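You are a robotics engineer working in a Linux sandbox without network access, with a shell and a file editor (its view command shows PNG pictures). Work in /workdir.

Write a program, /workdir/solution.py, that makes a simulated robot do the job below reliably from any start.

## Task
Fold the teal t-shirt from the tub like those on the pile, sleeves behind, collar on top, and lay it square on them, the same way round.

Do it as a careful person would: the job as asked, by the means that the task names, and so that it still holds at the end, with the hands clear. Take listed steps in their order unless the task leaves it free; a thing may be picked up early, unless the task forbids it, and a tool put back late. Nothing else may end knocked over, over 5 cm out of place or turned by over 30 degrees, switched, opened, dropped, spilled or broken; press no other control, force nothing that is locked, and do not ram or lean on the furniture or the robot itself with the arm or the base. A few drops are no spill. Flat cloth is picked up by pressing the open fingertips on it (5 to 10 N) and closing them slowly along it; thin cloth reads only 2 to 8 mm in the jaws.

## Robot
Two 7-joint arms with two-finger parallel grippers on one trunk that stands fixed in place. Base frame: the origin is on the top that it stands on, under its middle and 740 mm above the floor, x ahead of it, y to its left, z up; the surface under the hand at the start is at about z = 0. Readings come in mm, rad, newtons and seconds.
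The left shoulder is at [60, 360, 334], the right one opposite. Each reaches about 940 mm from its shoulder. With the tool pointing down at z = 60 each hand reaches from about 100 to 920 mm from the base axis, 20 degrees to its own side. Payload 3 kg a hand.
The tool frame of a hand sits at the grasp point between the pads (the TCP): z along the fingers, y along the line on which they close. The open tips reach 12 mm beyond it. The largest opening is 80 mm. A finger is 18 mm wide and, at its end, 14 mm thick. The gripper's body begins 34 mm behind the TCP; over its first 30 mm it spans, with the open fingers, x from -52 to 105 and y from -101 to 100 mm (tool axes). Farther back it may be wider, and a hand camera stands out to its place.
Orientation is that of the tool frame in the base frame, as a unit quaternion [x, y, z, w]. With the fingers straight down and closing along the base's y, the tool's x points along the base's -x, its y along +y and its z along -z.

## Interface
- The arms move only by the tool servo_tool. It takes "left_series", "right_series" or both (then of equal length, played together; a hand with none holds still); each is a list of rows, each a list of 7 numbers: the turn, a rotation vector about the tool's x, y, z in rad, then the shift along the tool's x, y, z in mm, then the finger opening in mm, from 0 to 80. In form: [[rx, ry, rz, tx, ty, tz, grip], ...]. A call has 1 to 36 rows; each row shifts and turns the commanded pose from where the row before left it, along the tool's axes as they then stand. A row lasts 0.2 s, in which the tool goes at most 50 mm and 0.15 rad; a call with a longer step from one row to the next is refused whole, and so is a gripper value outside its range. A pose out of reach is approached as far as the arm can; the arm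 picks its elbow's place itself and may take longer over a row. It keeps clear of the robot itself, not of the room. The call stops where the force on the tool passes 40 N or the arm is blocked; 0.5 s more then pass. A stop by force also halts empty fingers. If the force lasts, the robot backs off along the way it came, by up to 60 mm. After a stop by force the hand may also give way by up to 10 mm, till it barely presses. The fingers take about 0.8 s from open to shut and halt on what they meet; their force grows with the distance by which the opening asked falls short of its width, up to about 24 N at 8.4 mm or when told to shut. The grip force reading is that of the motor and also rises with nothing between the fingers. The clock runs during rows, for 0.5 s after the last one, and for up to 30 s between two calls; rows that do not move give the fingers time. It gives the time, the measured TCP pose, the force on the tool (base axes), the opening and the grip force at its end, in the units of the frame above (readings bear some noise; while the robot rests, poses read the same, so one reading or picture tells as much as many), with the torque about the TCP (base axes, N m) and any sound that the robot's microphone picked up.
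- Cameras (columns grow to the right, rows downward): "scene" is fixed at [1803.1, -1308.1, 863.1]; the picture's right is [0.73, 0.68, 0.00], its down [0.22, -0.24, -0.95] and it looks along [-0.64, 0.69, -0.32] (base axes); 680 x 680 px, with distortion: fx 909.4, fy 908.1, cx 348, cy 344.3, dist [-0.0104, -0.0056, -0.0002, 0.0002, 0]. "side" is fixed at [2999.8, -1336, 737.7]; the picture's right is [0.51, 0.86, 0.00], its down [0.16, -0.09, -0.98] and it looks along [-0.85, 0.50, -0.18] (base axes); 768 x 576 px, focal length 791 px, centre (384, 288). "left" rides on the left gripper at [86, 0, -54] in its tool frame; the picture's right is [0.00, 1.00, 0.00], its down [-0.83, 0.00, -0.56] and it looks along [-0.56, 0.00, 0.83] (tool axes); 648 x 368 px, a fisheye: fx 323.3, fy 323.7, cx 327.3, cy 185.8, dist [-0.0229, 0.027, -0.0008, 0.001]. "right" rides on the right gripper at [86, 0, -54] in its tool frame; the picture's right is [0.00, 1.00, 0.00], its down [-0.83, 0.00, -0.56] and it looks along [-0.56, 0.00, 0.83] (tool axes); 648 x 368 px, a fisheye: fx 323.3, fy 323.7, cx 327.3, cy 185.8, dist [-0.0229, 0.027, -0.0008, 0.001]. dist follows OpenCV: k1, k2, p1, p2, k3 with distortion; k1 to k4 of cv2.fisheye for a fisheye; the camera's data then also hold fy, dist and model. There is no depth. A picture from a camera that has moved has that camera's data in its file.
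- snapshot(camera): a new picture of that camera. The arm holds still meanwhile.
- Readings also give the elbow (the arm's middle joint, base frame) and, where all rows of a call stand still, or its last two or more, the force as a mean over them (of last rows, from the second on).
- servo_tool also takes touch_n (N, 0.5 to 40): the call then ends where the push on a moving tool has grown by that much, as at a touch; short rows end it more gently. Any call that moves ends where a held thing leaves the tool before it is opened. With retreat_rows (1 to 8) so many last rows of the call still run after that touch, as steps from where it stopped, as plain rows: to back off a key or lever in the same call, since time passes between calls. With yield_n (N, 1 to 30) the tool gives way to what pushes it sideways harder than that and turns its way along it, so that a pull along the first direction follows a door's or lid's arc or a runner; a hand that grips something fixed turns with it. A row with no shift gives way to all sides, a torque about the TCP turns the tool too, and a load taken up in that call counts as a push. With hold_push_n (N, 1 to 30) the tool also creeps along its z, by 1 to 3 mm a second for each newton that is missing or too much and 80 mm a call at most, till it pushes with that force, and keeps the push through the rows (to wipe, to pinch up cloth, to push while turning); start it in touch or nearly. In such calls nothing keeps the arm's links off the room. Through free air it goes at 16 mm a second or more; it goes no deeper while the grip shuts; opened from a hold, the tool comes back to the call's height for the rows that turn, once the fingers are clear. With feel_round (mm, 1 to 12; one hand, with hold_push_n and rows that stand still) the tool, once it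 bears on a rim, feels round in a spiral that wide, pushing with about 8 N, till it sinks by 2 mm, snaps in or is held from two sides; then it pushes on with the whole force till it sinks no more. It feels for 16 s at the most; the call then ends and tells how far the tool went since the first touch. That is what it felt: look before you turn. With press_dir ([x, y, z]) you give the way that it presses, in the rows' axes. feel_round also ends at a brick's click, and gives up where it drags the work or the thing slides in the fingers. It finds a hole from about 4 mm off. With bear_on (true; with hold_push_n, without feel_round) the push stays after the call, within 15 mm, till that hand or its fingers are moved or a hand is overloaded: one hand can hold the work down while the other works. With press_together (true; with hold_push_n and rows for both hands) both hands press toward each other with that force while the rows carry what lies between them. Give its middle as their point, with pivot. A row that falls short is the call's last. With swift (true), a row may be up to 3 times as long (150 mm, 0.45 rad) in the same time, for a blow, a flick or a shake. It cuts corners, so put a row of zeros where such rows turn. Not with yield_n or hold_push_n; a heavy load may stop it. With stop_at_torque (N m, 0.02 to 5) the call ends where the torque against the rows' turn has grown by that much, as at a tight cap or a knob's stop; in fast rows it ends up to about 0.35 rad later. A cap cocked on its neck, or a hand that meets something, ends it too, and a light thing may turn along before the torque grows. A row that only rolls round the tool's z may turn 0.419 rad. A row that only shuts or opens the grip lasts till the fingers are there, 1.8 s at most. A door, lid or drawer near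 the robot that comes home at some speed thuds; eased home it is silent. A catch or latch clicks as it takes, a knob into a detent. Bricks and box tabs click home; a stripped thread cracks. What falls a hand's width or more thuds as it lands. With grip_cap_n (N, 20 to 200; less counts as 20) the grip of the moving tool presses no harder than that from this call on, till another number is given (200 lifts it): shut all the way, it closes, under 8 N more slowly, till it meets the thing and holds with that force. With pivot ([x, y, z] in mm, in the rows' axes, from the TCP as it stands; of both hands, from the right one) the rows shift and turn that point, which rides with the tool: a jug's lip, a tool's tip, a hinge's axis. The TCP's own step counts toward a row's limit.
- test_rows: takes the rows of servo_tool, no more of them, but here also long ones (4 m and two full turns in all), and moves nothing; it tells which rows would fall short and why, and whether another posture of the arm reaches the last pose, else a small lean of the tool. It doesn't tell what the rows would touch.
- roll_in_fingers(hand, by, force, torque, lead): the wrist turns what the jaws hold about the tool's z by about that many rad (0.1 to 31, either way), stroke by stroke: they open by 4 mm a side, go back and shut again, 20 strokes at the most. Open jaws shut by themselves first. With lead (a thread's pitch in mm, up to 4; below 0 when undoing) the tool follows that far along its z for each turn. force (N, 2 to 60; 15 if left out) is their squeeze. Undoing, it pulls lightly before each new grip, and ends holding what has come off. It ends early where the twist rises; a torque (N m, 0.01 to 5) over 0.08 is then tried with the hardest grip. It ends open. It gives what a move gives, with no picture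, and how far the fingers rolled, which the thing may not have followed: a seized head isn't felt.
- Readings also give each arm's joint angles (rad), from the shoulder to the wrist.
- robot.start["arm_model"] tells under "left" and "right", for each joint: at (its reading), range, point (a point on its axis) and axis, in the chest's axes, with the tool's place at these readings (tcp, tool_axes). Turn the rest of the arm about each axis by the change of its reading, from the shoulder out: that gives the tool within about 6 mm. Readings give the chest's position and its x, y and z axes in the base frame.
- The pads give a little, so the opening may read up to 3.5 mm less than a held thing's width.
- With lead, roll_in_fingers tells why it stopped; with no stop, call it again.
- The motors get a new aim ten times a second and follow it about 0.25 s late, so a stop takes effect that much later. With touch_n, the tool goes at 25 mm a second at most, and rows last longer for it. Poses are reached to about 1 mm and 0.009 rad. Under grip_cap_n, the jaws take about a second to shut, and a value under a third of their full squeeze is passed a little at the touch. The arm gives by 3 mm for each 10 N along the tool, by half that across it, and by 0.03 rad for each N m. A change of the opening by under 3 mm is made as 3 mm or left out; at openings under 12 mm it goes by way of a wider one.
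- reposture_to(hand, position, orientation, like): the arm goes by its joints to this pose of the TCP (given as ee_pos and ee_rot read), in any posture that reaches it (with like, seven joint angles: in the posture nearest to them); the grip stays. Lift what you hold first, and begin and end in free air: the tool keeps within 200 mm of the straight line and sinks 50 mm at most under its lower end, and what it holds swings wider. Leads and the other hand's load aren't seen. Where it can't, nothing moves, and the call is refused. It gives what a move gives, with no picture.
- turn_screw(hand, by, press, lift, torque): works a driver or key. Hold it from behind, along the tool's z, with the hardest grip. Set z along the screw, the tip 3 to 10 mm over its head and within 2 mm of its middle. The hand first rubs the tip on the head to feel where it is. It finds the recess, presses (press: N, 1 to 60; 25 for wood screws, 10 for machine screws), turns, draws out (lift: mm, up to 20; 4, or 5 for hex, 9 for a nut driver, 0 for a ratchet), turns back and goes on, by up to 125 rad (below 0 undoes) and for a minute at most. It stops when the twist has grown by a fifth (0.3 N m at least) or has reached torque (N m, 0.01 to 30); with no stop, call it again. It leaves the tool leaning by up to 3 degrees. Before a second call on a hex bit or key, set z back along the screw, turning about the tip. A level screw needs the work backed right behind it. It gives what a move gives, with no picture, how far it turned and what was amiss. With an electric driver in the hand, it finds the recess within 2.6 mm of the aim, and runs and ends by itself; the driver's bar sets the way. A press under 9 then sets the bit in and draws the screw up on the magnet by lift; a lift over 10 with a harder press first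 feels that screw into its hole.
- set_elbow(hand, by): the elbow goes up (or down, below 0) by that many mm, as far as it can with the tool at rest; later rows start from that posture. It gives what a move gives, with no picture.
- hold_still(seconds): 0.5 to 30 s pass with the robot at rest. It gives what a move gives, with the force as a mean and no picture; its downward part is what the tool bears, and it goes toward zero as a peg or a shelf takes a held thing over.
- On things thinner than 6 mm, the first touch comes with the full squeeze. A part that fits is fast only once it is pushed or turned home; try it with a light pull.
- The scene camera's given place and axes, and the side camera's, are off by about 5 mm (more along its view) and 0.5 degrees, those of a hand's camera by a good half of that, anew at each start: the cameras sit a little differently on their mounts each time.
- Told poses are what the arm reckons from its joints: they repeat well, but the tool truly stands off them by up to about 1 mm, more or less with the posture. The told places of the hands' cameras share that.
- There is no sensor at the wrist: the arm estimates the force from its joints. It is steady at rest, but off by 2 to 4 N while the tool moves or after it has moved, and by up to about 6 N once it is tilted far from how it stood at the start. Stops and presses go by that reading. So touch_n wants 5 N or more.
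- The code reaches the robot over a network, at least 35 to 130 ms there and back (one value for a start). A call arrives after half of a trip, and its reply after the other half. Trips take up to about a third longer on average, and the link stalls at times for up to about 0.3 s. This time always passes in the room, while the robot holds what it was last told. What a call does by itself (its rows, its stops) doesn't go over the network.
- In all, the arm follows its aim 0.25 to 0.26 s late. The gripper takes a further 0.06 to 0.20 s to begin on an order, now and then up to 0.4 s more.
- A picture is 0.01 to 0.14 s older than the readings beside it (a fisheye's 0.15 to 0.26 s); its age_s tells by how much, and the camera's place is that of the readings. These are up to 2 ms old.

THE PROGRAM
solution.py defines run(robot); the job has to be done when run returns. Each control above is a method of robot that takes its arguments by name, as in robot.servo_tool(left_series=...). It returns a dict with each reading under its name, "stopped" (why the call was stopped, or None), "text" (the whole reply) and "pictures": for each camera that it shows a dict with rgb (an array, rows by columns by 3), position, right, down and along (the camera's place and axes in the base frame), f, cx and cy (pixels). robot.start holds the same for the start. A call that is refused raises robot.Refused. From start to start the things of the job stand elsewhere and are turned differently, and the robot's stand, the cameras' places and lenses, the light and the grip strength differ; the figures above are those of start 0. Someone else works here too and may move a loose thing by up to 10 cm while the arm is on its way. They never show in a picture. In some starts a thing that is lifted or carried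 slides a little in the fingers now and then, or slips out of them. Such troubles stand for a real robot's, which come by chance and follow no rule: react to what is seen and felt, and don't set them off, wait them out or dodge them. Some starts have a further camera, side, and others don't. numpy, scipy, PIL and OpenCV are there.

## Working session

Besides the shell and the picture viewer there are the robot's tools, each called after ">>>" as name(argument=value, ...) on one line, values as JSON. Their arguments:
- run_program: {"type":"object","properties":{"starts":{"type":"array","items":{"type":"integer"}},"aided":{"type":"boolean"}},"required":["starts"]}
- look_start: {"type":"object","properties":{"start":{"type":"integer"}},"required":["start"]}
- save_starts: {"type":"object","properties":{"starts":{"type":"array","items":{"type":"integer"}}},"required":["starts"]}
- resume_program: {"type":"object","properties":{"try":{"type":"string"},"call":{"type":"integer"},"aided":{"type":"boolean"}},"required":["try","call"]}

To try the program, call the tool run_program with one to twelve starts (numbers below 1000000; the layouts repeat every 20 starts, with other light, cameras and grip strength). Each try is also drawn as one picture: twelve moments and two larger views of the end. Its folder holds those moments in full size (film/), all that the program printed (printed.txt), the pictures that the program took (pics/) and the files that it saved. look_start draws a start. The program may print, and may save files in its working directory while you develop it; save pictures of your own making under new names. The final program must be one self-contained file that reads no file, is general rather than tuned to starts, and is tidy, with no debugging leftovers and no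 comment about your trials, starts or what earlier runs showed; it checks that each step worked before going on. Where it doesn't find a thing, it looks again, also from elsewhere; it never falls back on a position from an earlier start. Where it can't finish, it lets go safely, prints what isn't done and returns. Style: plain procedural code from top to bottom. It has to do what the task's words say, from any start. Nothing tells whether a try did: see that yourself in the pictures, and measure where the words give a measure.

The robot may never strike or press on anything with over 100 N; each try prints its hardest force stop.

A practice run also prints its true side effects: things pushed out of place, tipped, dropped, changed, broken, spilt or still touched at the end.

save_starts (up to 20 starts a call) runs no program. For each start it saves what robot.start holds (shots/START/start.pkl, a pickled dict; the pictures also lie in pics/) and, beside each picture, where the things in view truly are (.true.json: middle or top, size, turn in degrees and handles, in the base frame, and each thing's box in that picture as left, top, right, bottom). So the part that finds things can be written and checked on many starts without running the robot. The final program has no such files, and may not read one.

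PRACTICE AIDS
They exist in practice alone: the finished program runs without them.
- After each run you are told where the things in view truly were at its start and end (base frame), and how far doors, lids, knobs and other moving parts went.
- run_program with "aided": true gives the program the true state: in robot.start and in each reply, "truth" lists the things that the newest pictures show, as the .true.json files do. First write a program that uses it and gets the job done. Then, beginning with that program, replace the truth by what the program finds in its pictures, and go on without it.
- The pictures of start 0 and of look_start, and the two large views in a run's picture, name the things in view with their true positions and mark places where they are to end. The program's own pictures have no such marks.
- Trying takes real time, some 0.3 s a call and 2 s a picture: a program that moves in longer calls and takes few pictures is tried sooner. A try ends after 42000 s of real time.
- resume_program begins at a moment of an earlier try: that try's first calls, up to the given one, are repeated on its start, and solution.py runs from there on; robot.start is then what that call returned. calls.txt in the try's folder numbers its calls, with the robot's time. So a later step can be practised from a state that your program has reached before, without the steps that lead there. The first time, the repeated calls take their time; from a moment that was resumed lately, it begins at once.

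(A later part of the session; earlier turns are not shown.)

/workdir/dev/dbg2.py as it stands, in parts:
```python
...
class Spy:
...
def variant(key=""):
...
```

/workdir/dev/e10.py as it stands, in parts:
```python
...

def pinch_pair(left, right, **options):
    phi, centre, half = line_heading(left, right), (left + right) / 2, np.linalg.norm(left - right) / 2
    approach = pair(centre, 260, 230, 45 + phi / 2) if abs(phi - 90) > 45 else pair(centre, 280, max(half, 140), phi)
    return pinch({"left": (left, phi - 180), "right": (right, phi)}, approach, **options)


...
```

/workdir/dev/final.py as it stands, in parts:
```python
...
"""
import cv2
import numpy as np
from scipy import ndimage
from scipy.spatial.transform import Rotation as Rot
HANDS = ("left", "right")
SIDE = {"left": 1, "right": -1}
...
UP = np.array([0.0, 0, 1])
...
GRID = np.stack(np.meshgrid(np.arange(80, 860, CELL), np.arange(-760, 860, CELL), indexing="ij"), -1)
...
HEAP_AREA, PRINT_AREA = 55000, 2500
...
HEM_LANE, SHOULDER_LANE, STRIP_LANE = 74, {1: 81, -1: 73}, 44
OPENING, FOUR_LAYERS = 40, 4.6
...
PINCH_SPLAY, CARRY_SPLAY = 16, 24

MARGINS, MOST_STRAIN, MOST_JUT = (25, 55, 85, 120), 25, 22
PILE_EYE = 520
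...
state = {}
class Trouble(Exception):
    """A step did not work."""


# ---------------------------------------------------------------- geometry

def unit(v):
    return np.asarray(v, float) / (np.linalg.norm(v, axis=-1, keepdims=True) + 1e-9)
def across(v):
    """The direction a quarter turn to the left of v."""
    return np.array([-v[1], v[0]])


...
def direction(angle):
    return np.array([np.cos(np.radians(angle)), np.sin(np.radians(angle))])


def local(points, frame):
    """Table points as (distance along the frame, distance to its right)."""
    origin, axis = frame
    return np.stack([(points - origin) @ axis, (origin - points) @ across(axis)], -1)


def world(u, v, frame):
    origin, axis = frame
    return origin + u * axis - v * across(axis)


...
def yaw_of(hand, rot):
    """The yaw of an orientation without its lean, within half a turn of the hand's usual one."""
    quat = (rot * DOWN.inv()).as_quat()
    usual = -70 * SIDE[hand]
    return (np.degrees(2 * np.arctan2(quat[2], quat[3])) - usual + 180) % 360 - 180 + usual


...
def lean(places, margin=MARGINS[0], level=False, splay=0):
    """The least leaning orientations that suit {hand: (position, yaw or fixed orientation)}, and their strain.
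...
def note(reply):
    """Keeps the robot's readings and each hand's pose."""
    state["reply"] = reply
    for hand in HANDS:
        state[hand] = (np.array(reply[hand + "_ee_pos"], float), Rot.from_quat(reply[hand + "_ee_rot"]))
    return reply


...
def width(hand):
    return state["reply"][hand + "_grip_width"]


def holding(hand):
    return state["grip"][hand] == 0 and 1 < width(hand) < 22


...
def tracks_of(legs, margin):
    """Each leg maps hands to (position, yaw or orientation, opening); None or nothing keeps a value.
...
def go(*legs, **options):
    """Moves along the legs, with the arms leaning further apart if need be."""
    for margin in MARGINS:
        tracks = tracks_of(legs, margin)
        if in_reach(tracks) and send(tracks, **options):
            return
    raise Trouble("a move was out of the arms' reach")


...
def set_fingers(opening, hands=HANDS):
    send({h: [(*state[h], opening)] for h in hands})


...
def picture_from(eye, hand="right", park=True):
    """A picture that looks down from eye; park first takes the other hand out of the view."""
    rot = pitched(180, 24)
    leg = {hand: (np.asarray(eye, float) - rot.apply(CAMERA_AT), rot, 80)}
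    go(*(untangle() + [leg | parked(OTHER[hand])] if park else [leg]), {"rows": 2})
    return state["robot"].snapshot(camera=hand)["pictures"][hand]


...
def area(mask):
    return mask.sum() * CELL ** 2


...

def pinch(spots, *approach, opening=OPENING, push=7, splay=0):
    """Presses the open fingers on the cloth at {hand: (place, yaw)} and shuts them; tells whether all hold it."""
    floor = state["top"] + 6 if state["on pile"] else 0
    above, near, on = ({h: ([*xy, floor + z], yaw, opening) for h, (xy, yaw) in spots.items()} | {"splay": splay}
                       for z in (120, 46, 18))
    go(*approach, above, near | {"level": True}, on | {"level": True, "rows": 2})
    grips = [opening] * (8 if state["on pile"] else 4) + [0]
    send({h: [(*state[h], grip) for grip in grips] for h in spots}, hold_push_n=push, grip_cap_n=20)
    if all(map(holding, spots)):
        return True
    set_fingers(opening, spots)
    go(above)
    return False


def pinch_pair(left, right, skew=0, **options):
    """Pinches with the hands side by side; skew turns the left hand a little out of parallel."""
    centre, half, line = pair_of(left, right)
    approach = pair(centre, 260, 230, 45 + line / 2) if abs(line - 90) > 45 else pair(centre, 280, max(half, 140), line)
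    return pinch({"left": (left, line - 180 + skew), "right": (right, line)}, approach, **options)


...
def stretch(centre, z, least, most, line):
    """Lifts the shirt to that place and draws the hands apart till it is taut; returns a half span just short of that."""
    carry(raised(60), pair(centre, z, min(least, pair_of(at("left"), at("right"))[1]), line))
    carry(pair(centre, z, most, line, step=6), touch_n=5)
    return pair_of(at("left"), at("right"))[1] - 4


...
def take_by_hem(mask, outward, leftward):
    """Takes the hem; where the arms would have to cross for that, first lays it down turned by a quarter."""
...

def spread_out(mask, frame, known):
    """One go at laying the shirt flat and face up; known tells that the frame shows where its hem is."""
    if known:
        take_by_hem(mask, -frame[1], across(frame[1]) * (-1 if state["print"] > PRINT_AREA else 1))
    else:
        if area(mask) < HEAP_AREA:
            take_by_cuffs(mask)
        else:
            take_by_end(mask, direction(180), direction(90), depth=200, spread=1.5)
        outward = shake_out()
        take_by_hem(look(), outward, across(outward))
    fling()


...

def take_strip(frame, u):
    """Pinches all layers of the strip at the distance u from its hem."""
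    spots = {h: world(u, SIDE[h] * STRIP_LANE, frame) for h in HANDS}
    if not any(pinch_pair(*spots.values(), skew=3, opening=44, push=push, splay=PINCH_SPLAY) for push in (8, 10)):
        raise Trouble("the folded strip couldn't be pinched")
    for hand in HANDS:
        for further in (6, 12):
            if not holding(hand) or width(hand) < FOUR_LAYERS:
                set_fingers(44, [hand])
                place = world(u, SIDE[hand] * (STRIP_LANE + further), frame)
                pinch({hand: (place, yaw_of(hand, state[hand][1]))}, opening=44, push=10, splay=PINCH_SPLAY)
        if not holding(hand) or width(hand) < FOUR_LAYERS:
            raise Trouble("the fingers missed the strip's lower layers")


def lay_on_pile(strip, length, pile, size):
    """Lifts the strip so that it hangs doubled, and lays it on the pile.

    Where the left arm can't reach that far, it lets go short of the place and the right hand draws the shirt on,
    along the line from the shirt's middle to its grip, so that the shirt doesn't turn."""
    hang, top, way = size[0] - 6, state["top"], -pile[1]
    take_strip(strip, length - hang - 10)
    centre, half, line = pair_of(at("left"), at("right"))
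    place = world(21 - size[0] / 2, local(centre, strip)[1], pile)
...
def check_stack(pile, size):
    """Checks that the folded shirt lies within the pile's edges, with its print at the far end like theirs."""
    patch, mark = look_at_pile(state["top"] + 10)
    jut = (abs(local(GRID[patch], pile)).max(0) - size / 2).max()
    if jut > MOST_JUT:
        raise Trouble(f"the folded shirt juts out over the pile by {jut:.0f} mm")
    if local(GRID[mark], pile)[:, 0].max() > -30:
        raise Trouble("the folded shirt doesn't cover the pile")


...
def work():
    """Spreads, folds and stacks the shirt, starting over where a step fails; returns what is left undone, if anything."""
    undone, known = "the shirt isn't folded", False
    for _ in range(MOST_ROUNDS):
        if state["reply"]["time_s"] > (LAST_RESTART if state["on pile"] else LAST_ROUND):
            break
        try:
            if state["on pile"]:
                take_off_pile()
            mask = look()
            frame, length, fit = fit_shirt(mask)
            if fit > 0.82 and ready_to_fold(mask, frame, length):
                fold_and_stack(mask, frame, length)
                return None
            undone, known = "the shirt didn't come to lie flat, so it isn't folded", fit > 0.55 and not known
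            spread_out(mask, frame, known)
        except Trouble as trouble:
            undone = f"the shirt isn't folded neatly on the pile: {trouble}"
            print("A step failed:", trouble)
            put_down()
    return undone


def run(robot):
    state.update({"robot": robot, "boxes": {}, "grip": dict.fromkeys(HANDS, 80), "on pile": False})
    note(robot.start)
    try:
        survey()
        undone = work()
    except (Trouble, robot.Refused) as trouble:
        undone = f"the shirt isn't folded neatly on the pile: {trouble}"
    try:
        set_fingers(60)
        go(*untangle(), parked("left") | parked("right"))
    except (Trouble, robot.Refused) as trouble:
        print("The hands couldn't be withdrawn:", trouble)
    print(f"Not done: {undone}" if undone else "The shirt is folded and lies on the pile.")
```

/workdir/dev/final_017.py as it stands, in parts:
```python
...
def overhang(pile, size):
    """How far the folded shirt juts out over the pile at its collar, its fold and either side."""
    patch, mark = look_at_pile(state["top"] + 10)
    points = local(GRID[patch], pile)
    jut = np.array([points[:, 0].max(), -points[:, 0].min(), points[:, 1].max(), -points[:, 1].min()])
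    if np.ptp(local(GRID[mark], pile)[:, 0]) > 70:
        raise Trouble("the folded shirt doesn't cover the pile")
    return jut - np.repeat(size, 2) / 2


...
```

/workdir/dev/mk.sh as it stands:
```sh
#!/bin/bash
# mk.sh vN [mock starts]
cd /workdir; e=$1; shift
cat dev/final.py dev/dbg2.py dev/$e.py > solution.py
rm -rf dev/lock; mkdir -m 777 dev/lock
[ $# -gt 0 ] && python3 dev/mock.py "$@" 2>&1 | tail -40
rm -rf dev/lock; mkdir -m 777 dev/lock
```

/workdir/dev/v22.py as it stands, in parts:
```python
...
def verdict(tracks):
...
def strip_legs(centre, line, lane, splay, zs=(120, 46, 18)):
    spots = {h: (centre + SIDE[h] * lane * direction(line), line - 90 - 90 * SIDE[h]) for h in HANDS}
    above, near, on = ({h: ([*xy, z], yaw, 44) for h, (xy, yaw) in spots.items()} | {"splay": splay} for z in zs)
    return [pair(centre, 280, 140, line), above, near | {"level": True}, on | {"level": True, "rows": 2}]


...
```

View /tmp/m.png

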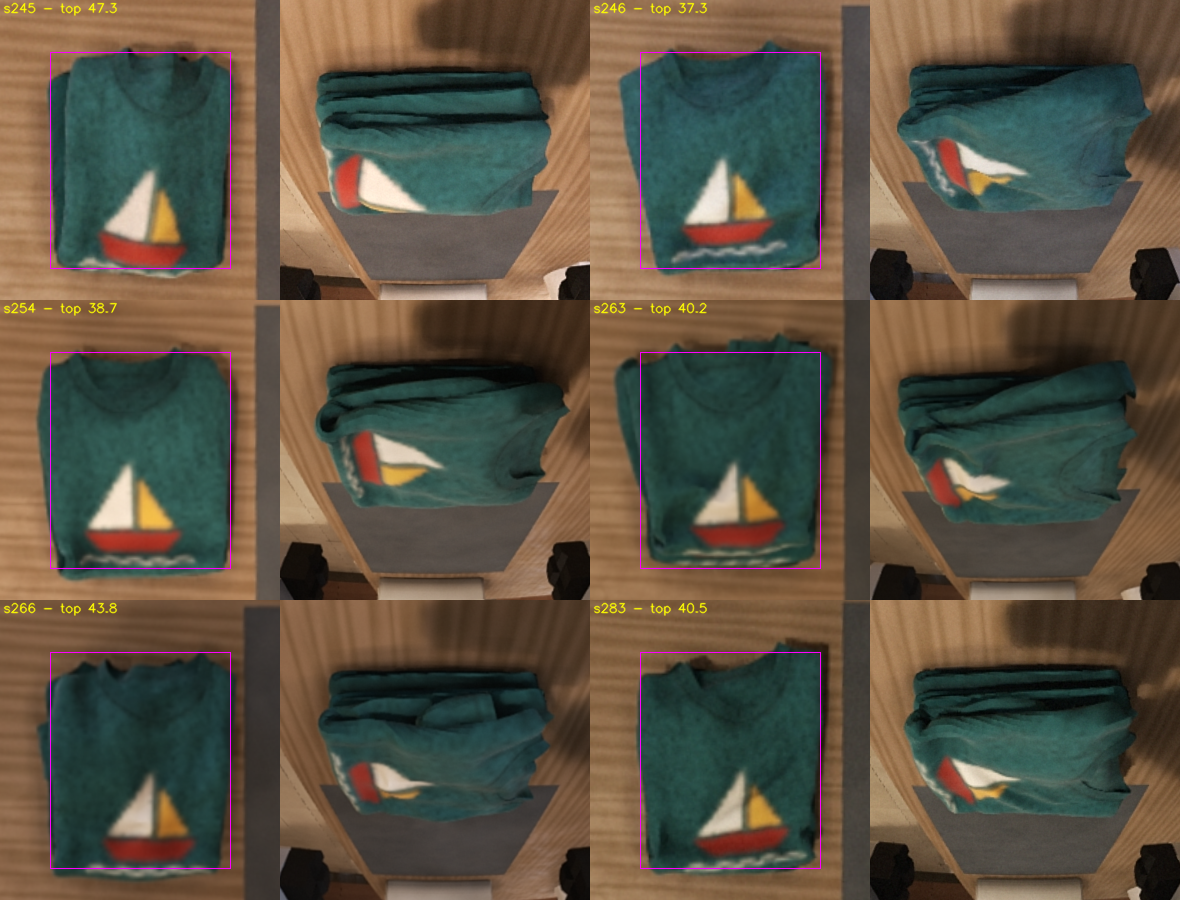

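```bash
cd /workdir && python3 - <<'E'
import glob,re
for d in sorted(glob.glob('runs/02[569]_*')):
    L=open(d+'/log.txt').read()
    if '>take_strip' not in L: continue
    part=L.split('>take_strip')[1].split('>let_go')[0].split('>put_down')[0]
    ls=[l for l in part.split('\n') if 'hold_push' in l]
    out=[]
    for l in ls:
        m=re.findall(r'\| ([lr]) ([-\d]+),([-\d]+),([-\d]+) F[-\d]+,[-\d]+,([-\d]+) w([\d.]+) f(\d+) lean(\d+)',l)
        out.append(' '.join('%s(z%s F%s l%s)'%(x[5],x[3],x[4],x[7]) for x in m) if not out else '-> '+'/'.join(x[5] for x in m))
    w=re.search(r'widths \(\(.*?\),\(.*?\),\((.*?)\)',L).group(1)
    j=re.findall(r'juts \[(.*?)\]',L)
    print(d[5:8],d[-3:],w,' '.join(out),'|',j[-1] if j else '')
E
```

```text
025 165 -80,82 4.7(z18 F6 l15) 6.7(z17 F7 l15) | 
025 166 -77,78 5.9(z18 F8 l16) 6.3(z18 F9 l15) -> 79.8/3.8 | 
025 167 -80,84 6.7(z18 F7 l16) 4.8(z18 F9 l16) | 
025 171 -85,87 4.9(z17 F6 l16) 6.3(z17 F14 l15) | 
025 172 -84,85 5.4(z17 F7 l15) 5.5(z19 F8 l16) | 
025 174 -83,86 6.2(z19 F9 l16) 6.2(z18 F8 l16) | 
025 176 -80,83 5.7(z17 F19 l15) 5.5(z18 F8 l16) | 
025 180 -77,78 4.8(z18 F7 l16) 5.5(z18 F11 l15) | 
025 182 -82,83 6.1(z18 F7 l16) 6.5(z18 F9 l16) | 
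025 183 -83,82 7.2(z18 F8 l15) 7.2(z18 F6 l16) -> 80.0/4.2 -> 80.0/6.6 | 
025 186 -80,86 5.0(z18 F7 l15) 5.6(z18 F8 l16) -> 80.1/5.0 | 
025 196 -91,92 4.2(z19 F4 l11) 3.4(z16 F8 l16) | 
026 181 -79,80 6.9(z19 F9 l16) 5.9(z19 F8 l15) | -1, 2, 3, -5
026 184 -84,87 5.3(z19 F8 l16) 7.8(z19 F8 l15) | 3, 3, 16, 6
026 185 -83,84 5.2(z19 F8 l16) 4.6(z18 F7 l15) | 7, 2, 19, 1
026 188 -82,85 6.2(z18 F8 l16) 5.0(z18 F8 l16) | -3, 8, 14, -0
026 203 -81,81  | 
026 206 -84,86 6.2(z19 F8 l15) 6.2(z18 F7 l15) | -2, 13, 9, -2
026 216 -86,88 6.6(z18 F8 l15) 6.8(z18 F7 l16) | 3, 1, 11, 9
026 223 -80,83 6.8(z18 F7 l16) 7.5(z18 F8 l15) | 
026 226 -83,86 4.9(z18 F6 l16) 5.2(z18 F9 l15) | 
026 236 -87,86 6.1(z18 F7 l15) 5.6(z18 F9 l15) | -3, 12, 5, 24
026 243 -84,86 3.4(z18 F8 l16) 4.9(z18 F7 l16) -> 6.2/4.9 | 
029 244 -82,85 6.4(z18 F9 l15) 6.7(z18 F9 l20) | 9, -1, 12, -0
029 245 -83,84 3.8(z18 F6 l16) 6.7(z19 F8 l20) -> 6.7/6.7 | 2, -0, 2, -4
029 246 -84,84 5.5(z18 F7 l16) 4.8(z18 F9 l20) | 12, -2, 3, 21
029 251 -81,80 6.2(z17 F7 l15) 4.0(z18 F9 l19) -> 6.2/5.4 | 9, -9, 8, 4
029 254 -84,86 6.1(z18 F7 l16) 6.1(z18 F10 l19) | 10, 4, 1, 11
029 256 -82,81 7.4(z18 F7 l16) 6.1(z18 F7 l20) | 8, -0, 5, -0
029 260 -81,80 6.4(z18 F8 l16) 4.3(z18 F8 l20) -> 6.4/6.2 | 6, -2, -1, 8
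029 263 -79,80 5.5(z18 F8 l16) 4.3(z19 F8 l20) -> 5.5/5.6 | 11, -1, 11, 21
029 266 -83,84 6.1(z18 F9 l16) 5.9(z18 F9 l19) | -1, -1, 10, 2
029 276 -81,84 5.7(z19 F8 l15) 3.1(z17 F8 l20) -> 5.5/4.0 -> 5.5/3.8 | 
029 283 -80,83 6.5(z18 F9 l16) 4.3(z18 F9 l20) -> 6.5/5.3 | 12, -0, 3, -0
029 303 -93,98 6.3(z18 F9 l16) 5.6(z18 F7 l19) | 9, -4, 16, -1
```

```bash
cd /workdir && cp dev/final.py dev/final_029.py && python3 - <<'E'
s=open('dev/final.py').read()
def rep(a,b):
    global s
    assert s.count(a)==1,(s.count(a),a)
    s=s.replace(a,b)
rep('''import cv2
import numpy as np
''','''from contextlib import suppress

import cv2
import numpy as np
''')
rep('''    """A step did not work."""
''','''    """A step did not work."""


class NoRoom(Trouble):
    """The arms can't make a move."""
''')
rep('''raise Trouble("a move was out of the arms' reach")''','''raise NoRoom("a move was out of the arms' reach")''')
rep('''def pinch_pair(left, right, skew=0, **options):
    """Pinches with the hands side by side; skew turns the left hand a little out of parallel."""
''','''def pinch_pair(left, right, **options):
''')
rep('line - 180 + skew','line - 180')
rep('def pinch(spots, *approach, opening=OPENING, push=7, splay=0):','def pinch(spots, *approach, opening=OPENING, push=7, splay=0, height=120):')
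rep('for z in (120, 46, 18))','for z in (height, 46, 18))')
old=s[s.index('def take_strip('):s.index('def lay_on_pile(')]
rep(old,'''def take_strip(frame, u):
    """Pinches the strip at the distance u from its hem; a hand that lacks room or reads too thin tries further out."""
    options = {"opening": 44, "splay": PINCH_SPLAY}
    for lane, push in ((STRIP_LANE, 8), (STRIP_LANE + 2, 9), (STRIP_LANE + 4, 10), (STRIP_LANE + 8, 10)):
        with suppress(NoRoom):
            if pinch_pair(*(world(u, SIDE[h] * lane, frame) for h in HANDS), push=push, **options):
                break
    else:
        raise Trouble("the folded strip couldn't be pinched")
    for hand in HANDS:
        for further in (5, 10):
            if not holding(hand) or width(hand) < FOUR_LAYERS:
                set_fingers(44, [hand])
                place = world(u, SIDE[hand] * (lane + further), frame)
                with suppress(NoRoom):
                    pinch({hand: (place, yaw_of(hand, state[hand][1]))}, push=10, height=50, **options)
        if not holding(hand):
            raise Trouble("the fingers missed the folded strip")


''')
old=s[s.index('def spread_out('):s.index('    else:\n        if area(mask) < HEAP_AREA')]
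rep(old,'''def spread_out(mask, axis):
    """One go at laying the shirt flat and face up; axis runs from its hem to its neck, or is None if not known."""
    if axis is not None:
        take_by_hem(mask, -axis, across(axis) * (-1 if state["print"] > PRINT_AREA / 3 else 1))
''')
rep('''            undone, known = "the shirt didn't come to lie flat, so it isn't folded", fit > 0.55 and not known
            spread_out(mask, frame, known)
''','''            undone = "the shirt didn't come to lie flat, so it isn't folded"

            # A rough outline doesn't tell which end is which; a fling leaves the neck toward the robot.
            by_hem = fit > 0.9 or (fit > 0.55 and not by_hem)
            spread_out(mask, (frame[1] if fit > 0.82 else direction(180)) if by_hem else None)
''')
rep('''    undone, known = "the shirt isn't folded", False''','''    undone, by_hem = "the shirt isn't folded", False''')
rep('''    """Spreads, folds and stacks the shirt, starting over where a step fails; returns what is left undone, if anything."""''',
    '''    """Spreads, folds and stacks the shirt, starting over where a step fails; returns what is left undone."""''')
rep('''    """Lifts the shirt to that place and draws the hands apart till it is taut; returns a half span just short of that."""''',
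    '''    """Lifts the shirt there and draws the hands apart till it is taut; returns a half span just short of that."""''')
rep('''    jut = (abs(local(GRID[patch], pile)).max(0) - size / 2).max()
    if jut > MOST_JUT:
        raise Trouble(f"the folded shirt juts out over the pile by {jut:.0f} mm")
''','''    points = local(GRID[patch], pile)
    jut, excess = (abs(points).max(0) - size / 2).max(), (np.ptp(points, axis=0) - size).max()
    if jut > MOST_JUT or excess > MOST_EXCESS:
        raise Trouble(f"the folded shirt juts out over the pile by {jut:.0f} mm")
''')
rep('MARGINS, MOST_STRAIN, MOST_JUT = (25, 55, 85, 120), 25, 22','MARGINS, MOST_STRAIN = (25, 55, 85, 120), 25\nMOST_JUT, MOST_EXCESS = 22, 30')
open('dev/final.py','w').write(s)
E
awk 'length>120{print FILENAME": "FNR}' dev/final.py
python3 - <<'E'
s=open('/workdir/dev/v22.py').read()
head=s[:s.index('def run(robot):')]
body='''def run(robot):
    spy = Spy(robot)
    a = np.array
    state.update({"robot": spy, "grip": dict.fromkeys(HANDS, 80), "on pile": False, "edge": 684, "centre": a([494., -120]), "top": 41.0,
                  "boxes": {"tub": (a([332., 140]), a([652., 400]), 72), "pile": (a([376., -565]), a([592., -385]), 41)}})
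    note(robot.start)
    v = variant()
    rng = np.random.default_rng(v)
    try:
        picture_from([494, -120, 700])
        picture_from([507, -490, 520])
        out = []
        for i in range(40):
            c = a([rng.uniform(390, 490), rng.uniform(-210, -120)]).round()
            line = round(rng.uniform(82, 100))
            for lane, m in [(l, m) for l in (44, 46, 48, 52) for m in MARGINS]:
                if verdict(tracks_of(strip_legs(c, line, lane, 16), m)) == "ok":
                    leans = [round(np.degrees(np.arccos(-t[-1][1].apply(UP)[2]))) for t in tracks_of(strip_legs(c, line, lane, 16), m).values()]
                    out.append((lane, m, *leans))
                    break
            else:
                out.append(None)
        import collections
        print(dict(collections.Counter(out)))
    except Exception:
        print("EXC", traceback.format_exc()[-250:])
'''
open('/workdir/dev/v24.py','w').write(head+body)
E
dev/mk.sh v23 3 0; dev/mk.sh v24
```

```text
VARIANT - top 45.3
The shirt is folded and lies on the pile.
3 t=135 cpu=5 ['([360,', '([620,'] ['11', '12'] t=8 right q7
VARIANT - top 43.7
The shirt is folded and lies on the pile.
0 t=145 cpu=4 ['([410,', '([680,'] ['11', '12'] 
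```

>>> run_program(starts=[3,23], aided=true)

```text
start 3: the program ran to its end; ended at 23 s after 65 calls; force stops 0; side effects: none; picture: runs/030_start3/film.png
truly, at the start (base frame, mm): teal t-shirt middle [477.0, -22.0, 31.0], its own corners (two of the hem, then the upper outer ends) [[461.0, 8.0, 8.0], [458.0, -19.0, 1.0], [400.0, -92.0, 1.0], [572.0, 19.0, 2.0]], the middle of its top edge [501.0, -63.0, 2.0], 22% lying open; white washing tub middle [482.0, 256.0, 35.0], turned 89.0 degrees; folded teal t-shirt middle [484.0, -475.0, 31.0], turned 91.0 degrees; folded teal t-shirt middle [485.0, -478.0, 10.0], turned 89.0 degrees
truly, at the end (base frame, mm): teal t-shirt middle [477.0, -22.0, 31.0], its own corners (two of the hem, then the upper outer ends) [[461.0, 8.0, 8.0], [458.0, -19.0, 1.0], [400.0, -92.0, 1.0], [572.0, 19.0, 2.0]], the middle of its top edge [501.0, -63.0, 2.0], 22% lying open; folded teal t-shirt middle [484.0, -475.0, 31.0], turned 91.0 degrees; folded teal t-shirt middle [485.0, -478.0, 10.0], turned 89.0 degrees
{(44, 55, 16, 16): 19, (44, 25, 16, 16): 21}

start 23: the program ran to its end; ended at 20 s after 76 calls; force stops 0; side effects: none; picture: runs/030_start23/film.png
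truly, at the start (base frame, mm): teal t-shirt middle [477.0, -22.0, 31.0], its own corners (two of the hem, then the upper outer ends) [[461.0, 8.0, 8.0], [458.0, -19.0, 1.0], [400.0, -92.0, 1.0], [572.0, 19.0, 2.0]], the middle of its top edge [501.0, -63.0, 2.0], 22% lying open; white washing tub middle [482.0, 256.0, 35.0], turned 89.0 degrees; folded teal t-shirt middle [484.0, -475.0, 31.0], turned 91.0 degrees; folded teal t-shirt middle [485.0, -478.0, 10.0], turned 89.0 degrees
truly, at the end (base frame, mm): teal t-shirt middle [477.0, -22.0, 31.0], its own corners (two of the hem, then the upper outer ends) [[461.0, 8.0, 8.0], [458.0, -19.0, 1.0], [400.0, -92.0, 1.0], [572.0, 19.0, 2.0]], the middle of its top edge [501.0, -63.0, 2.0], 22% lying open; folded teal t-shirt middle [484.0, -475.0, 31.0], turned 91.0 degrees; folded teal t-shirt middle [485.0, -478.0, 10.0], turned 89.0 degrees
{(44, 55, 16, 16): 30, (44, 25, 16, 16): 10}
```

```bash
cd /workdir && python3 -m pyflakes dev/final.py 2>&1 | head; wc -l dev/final.py; ls runs | tail -20
```

```text
python3.13: No module named pyflakes
922 dev/final.py
027_start63
027_start83
028_start23
028_start3
028_start43
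028_start63
029_start244
029_start245
029_start246
029_start251
029_start254
029_start256
029_start260
029_start263
029_start266
029_start276
029_start283
029_start303
030_start23
030_start3
```

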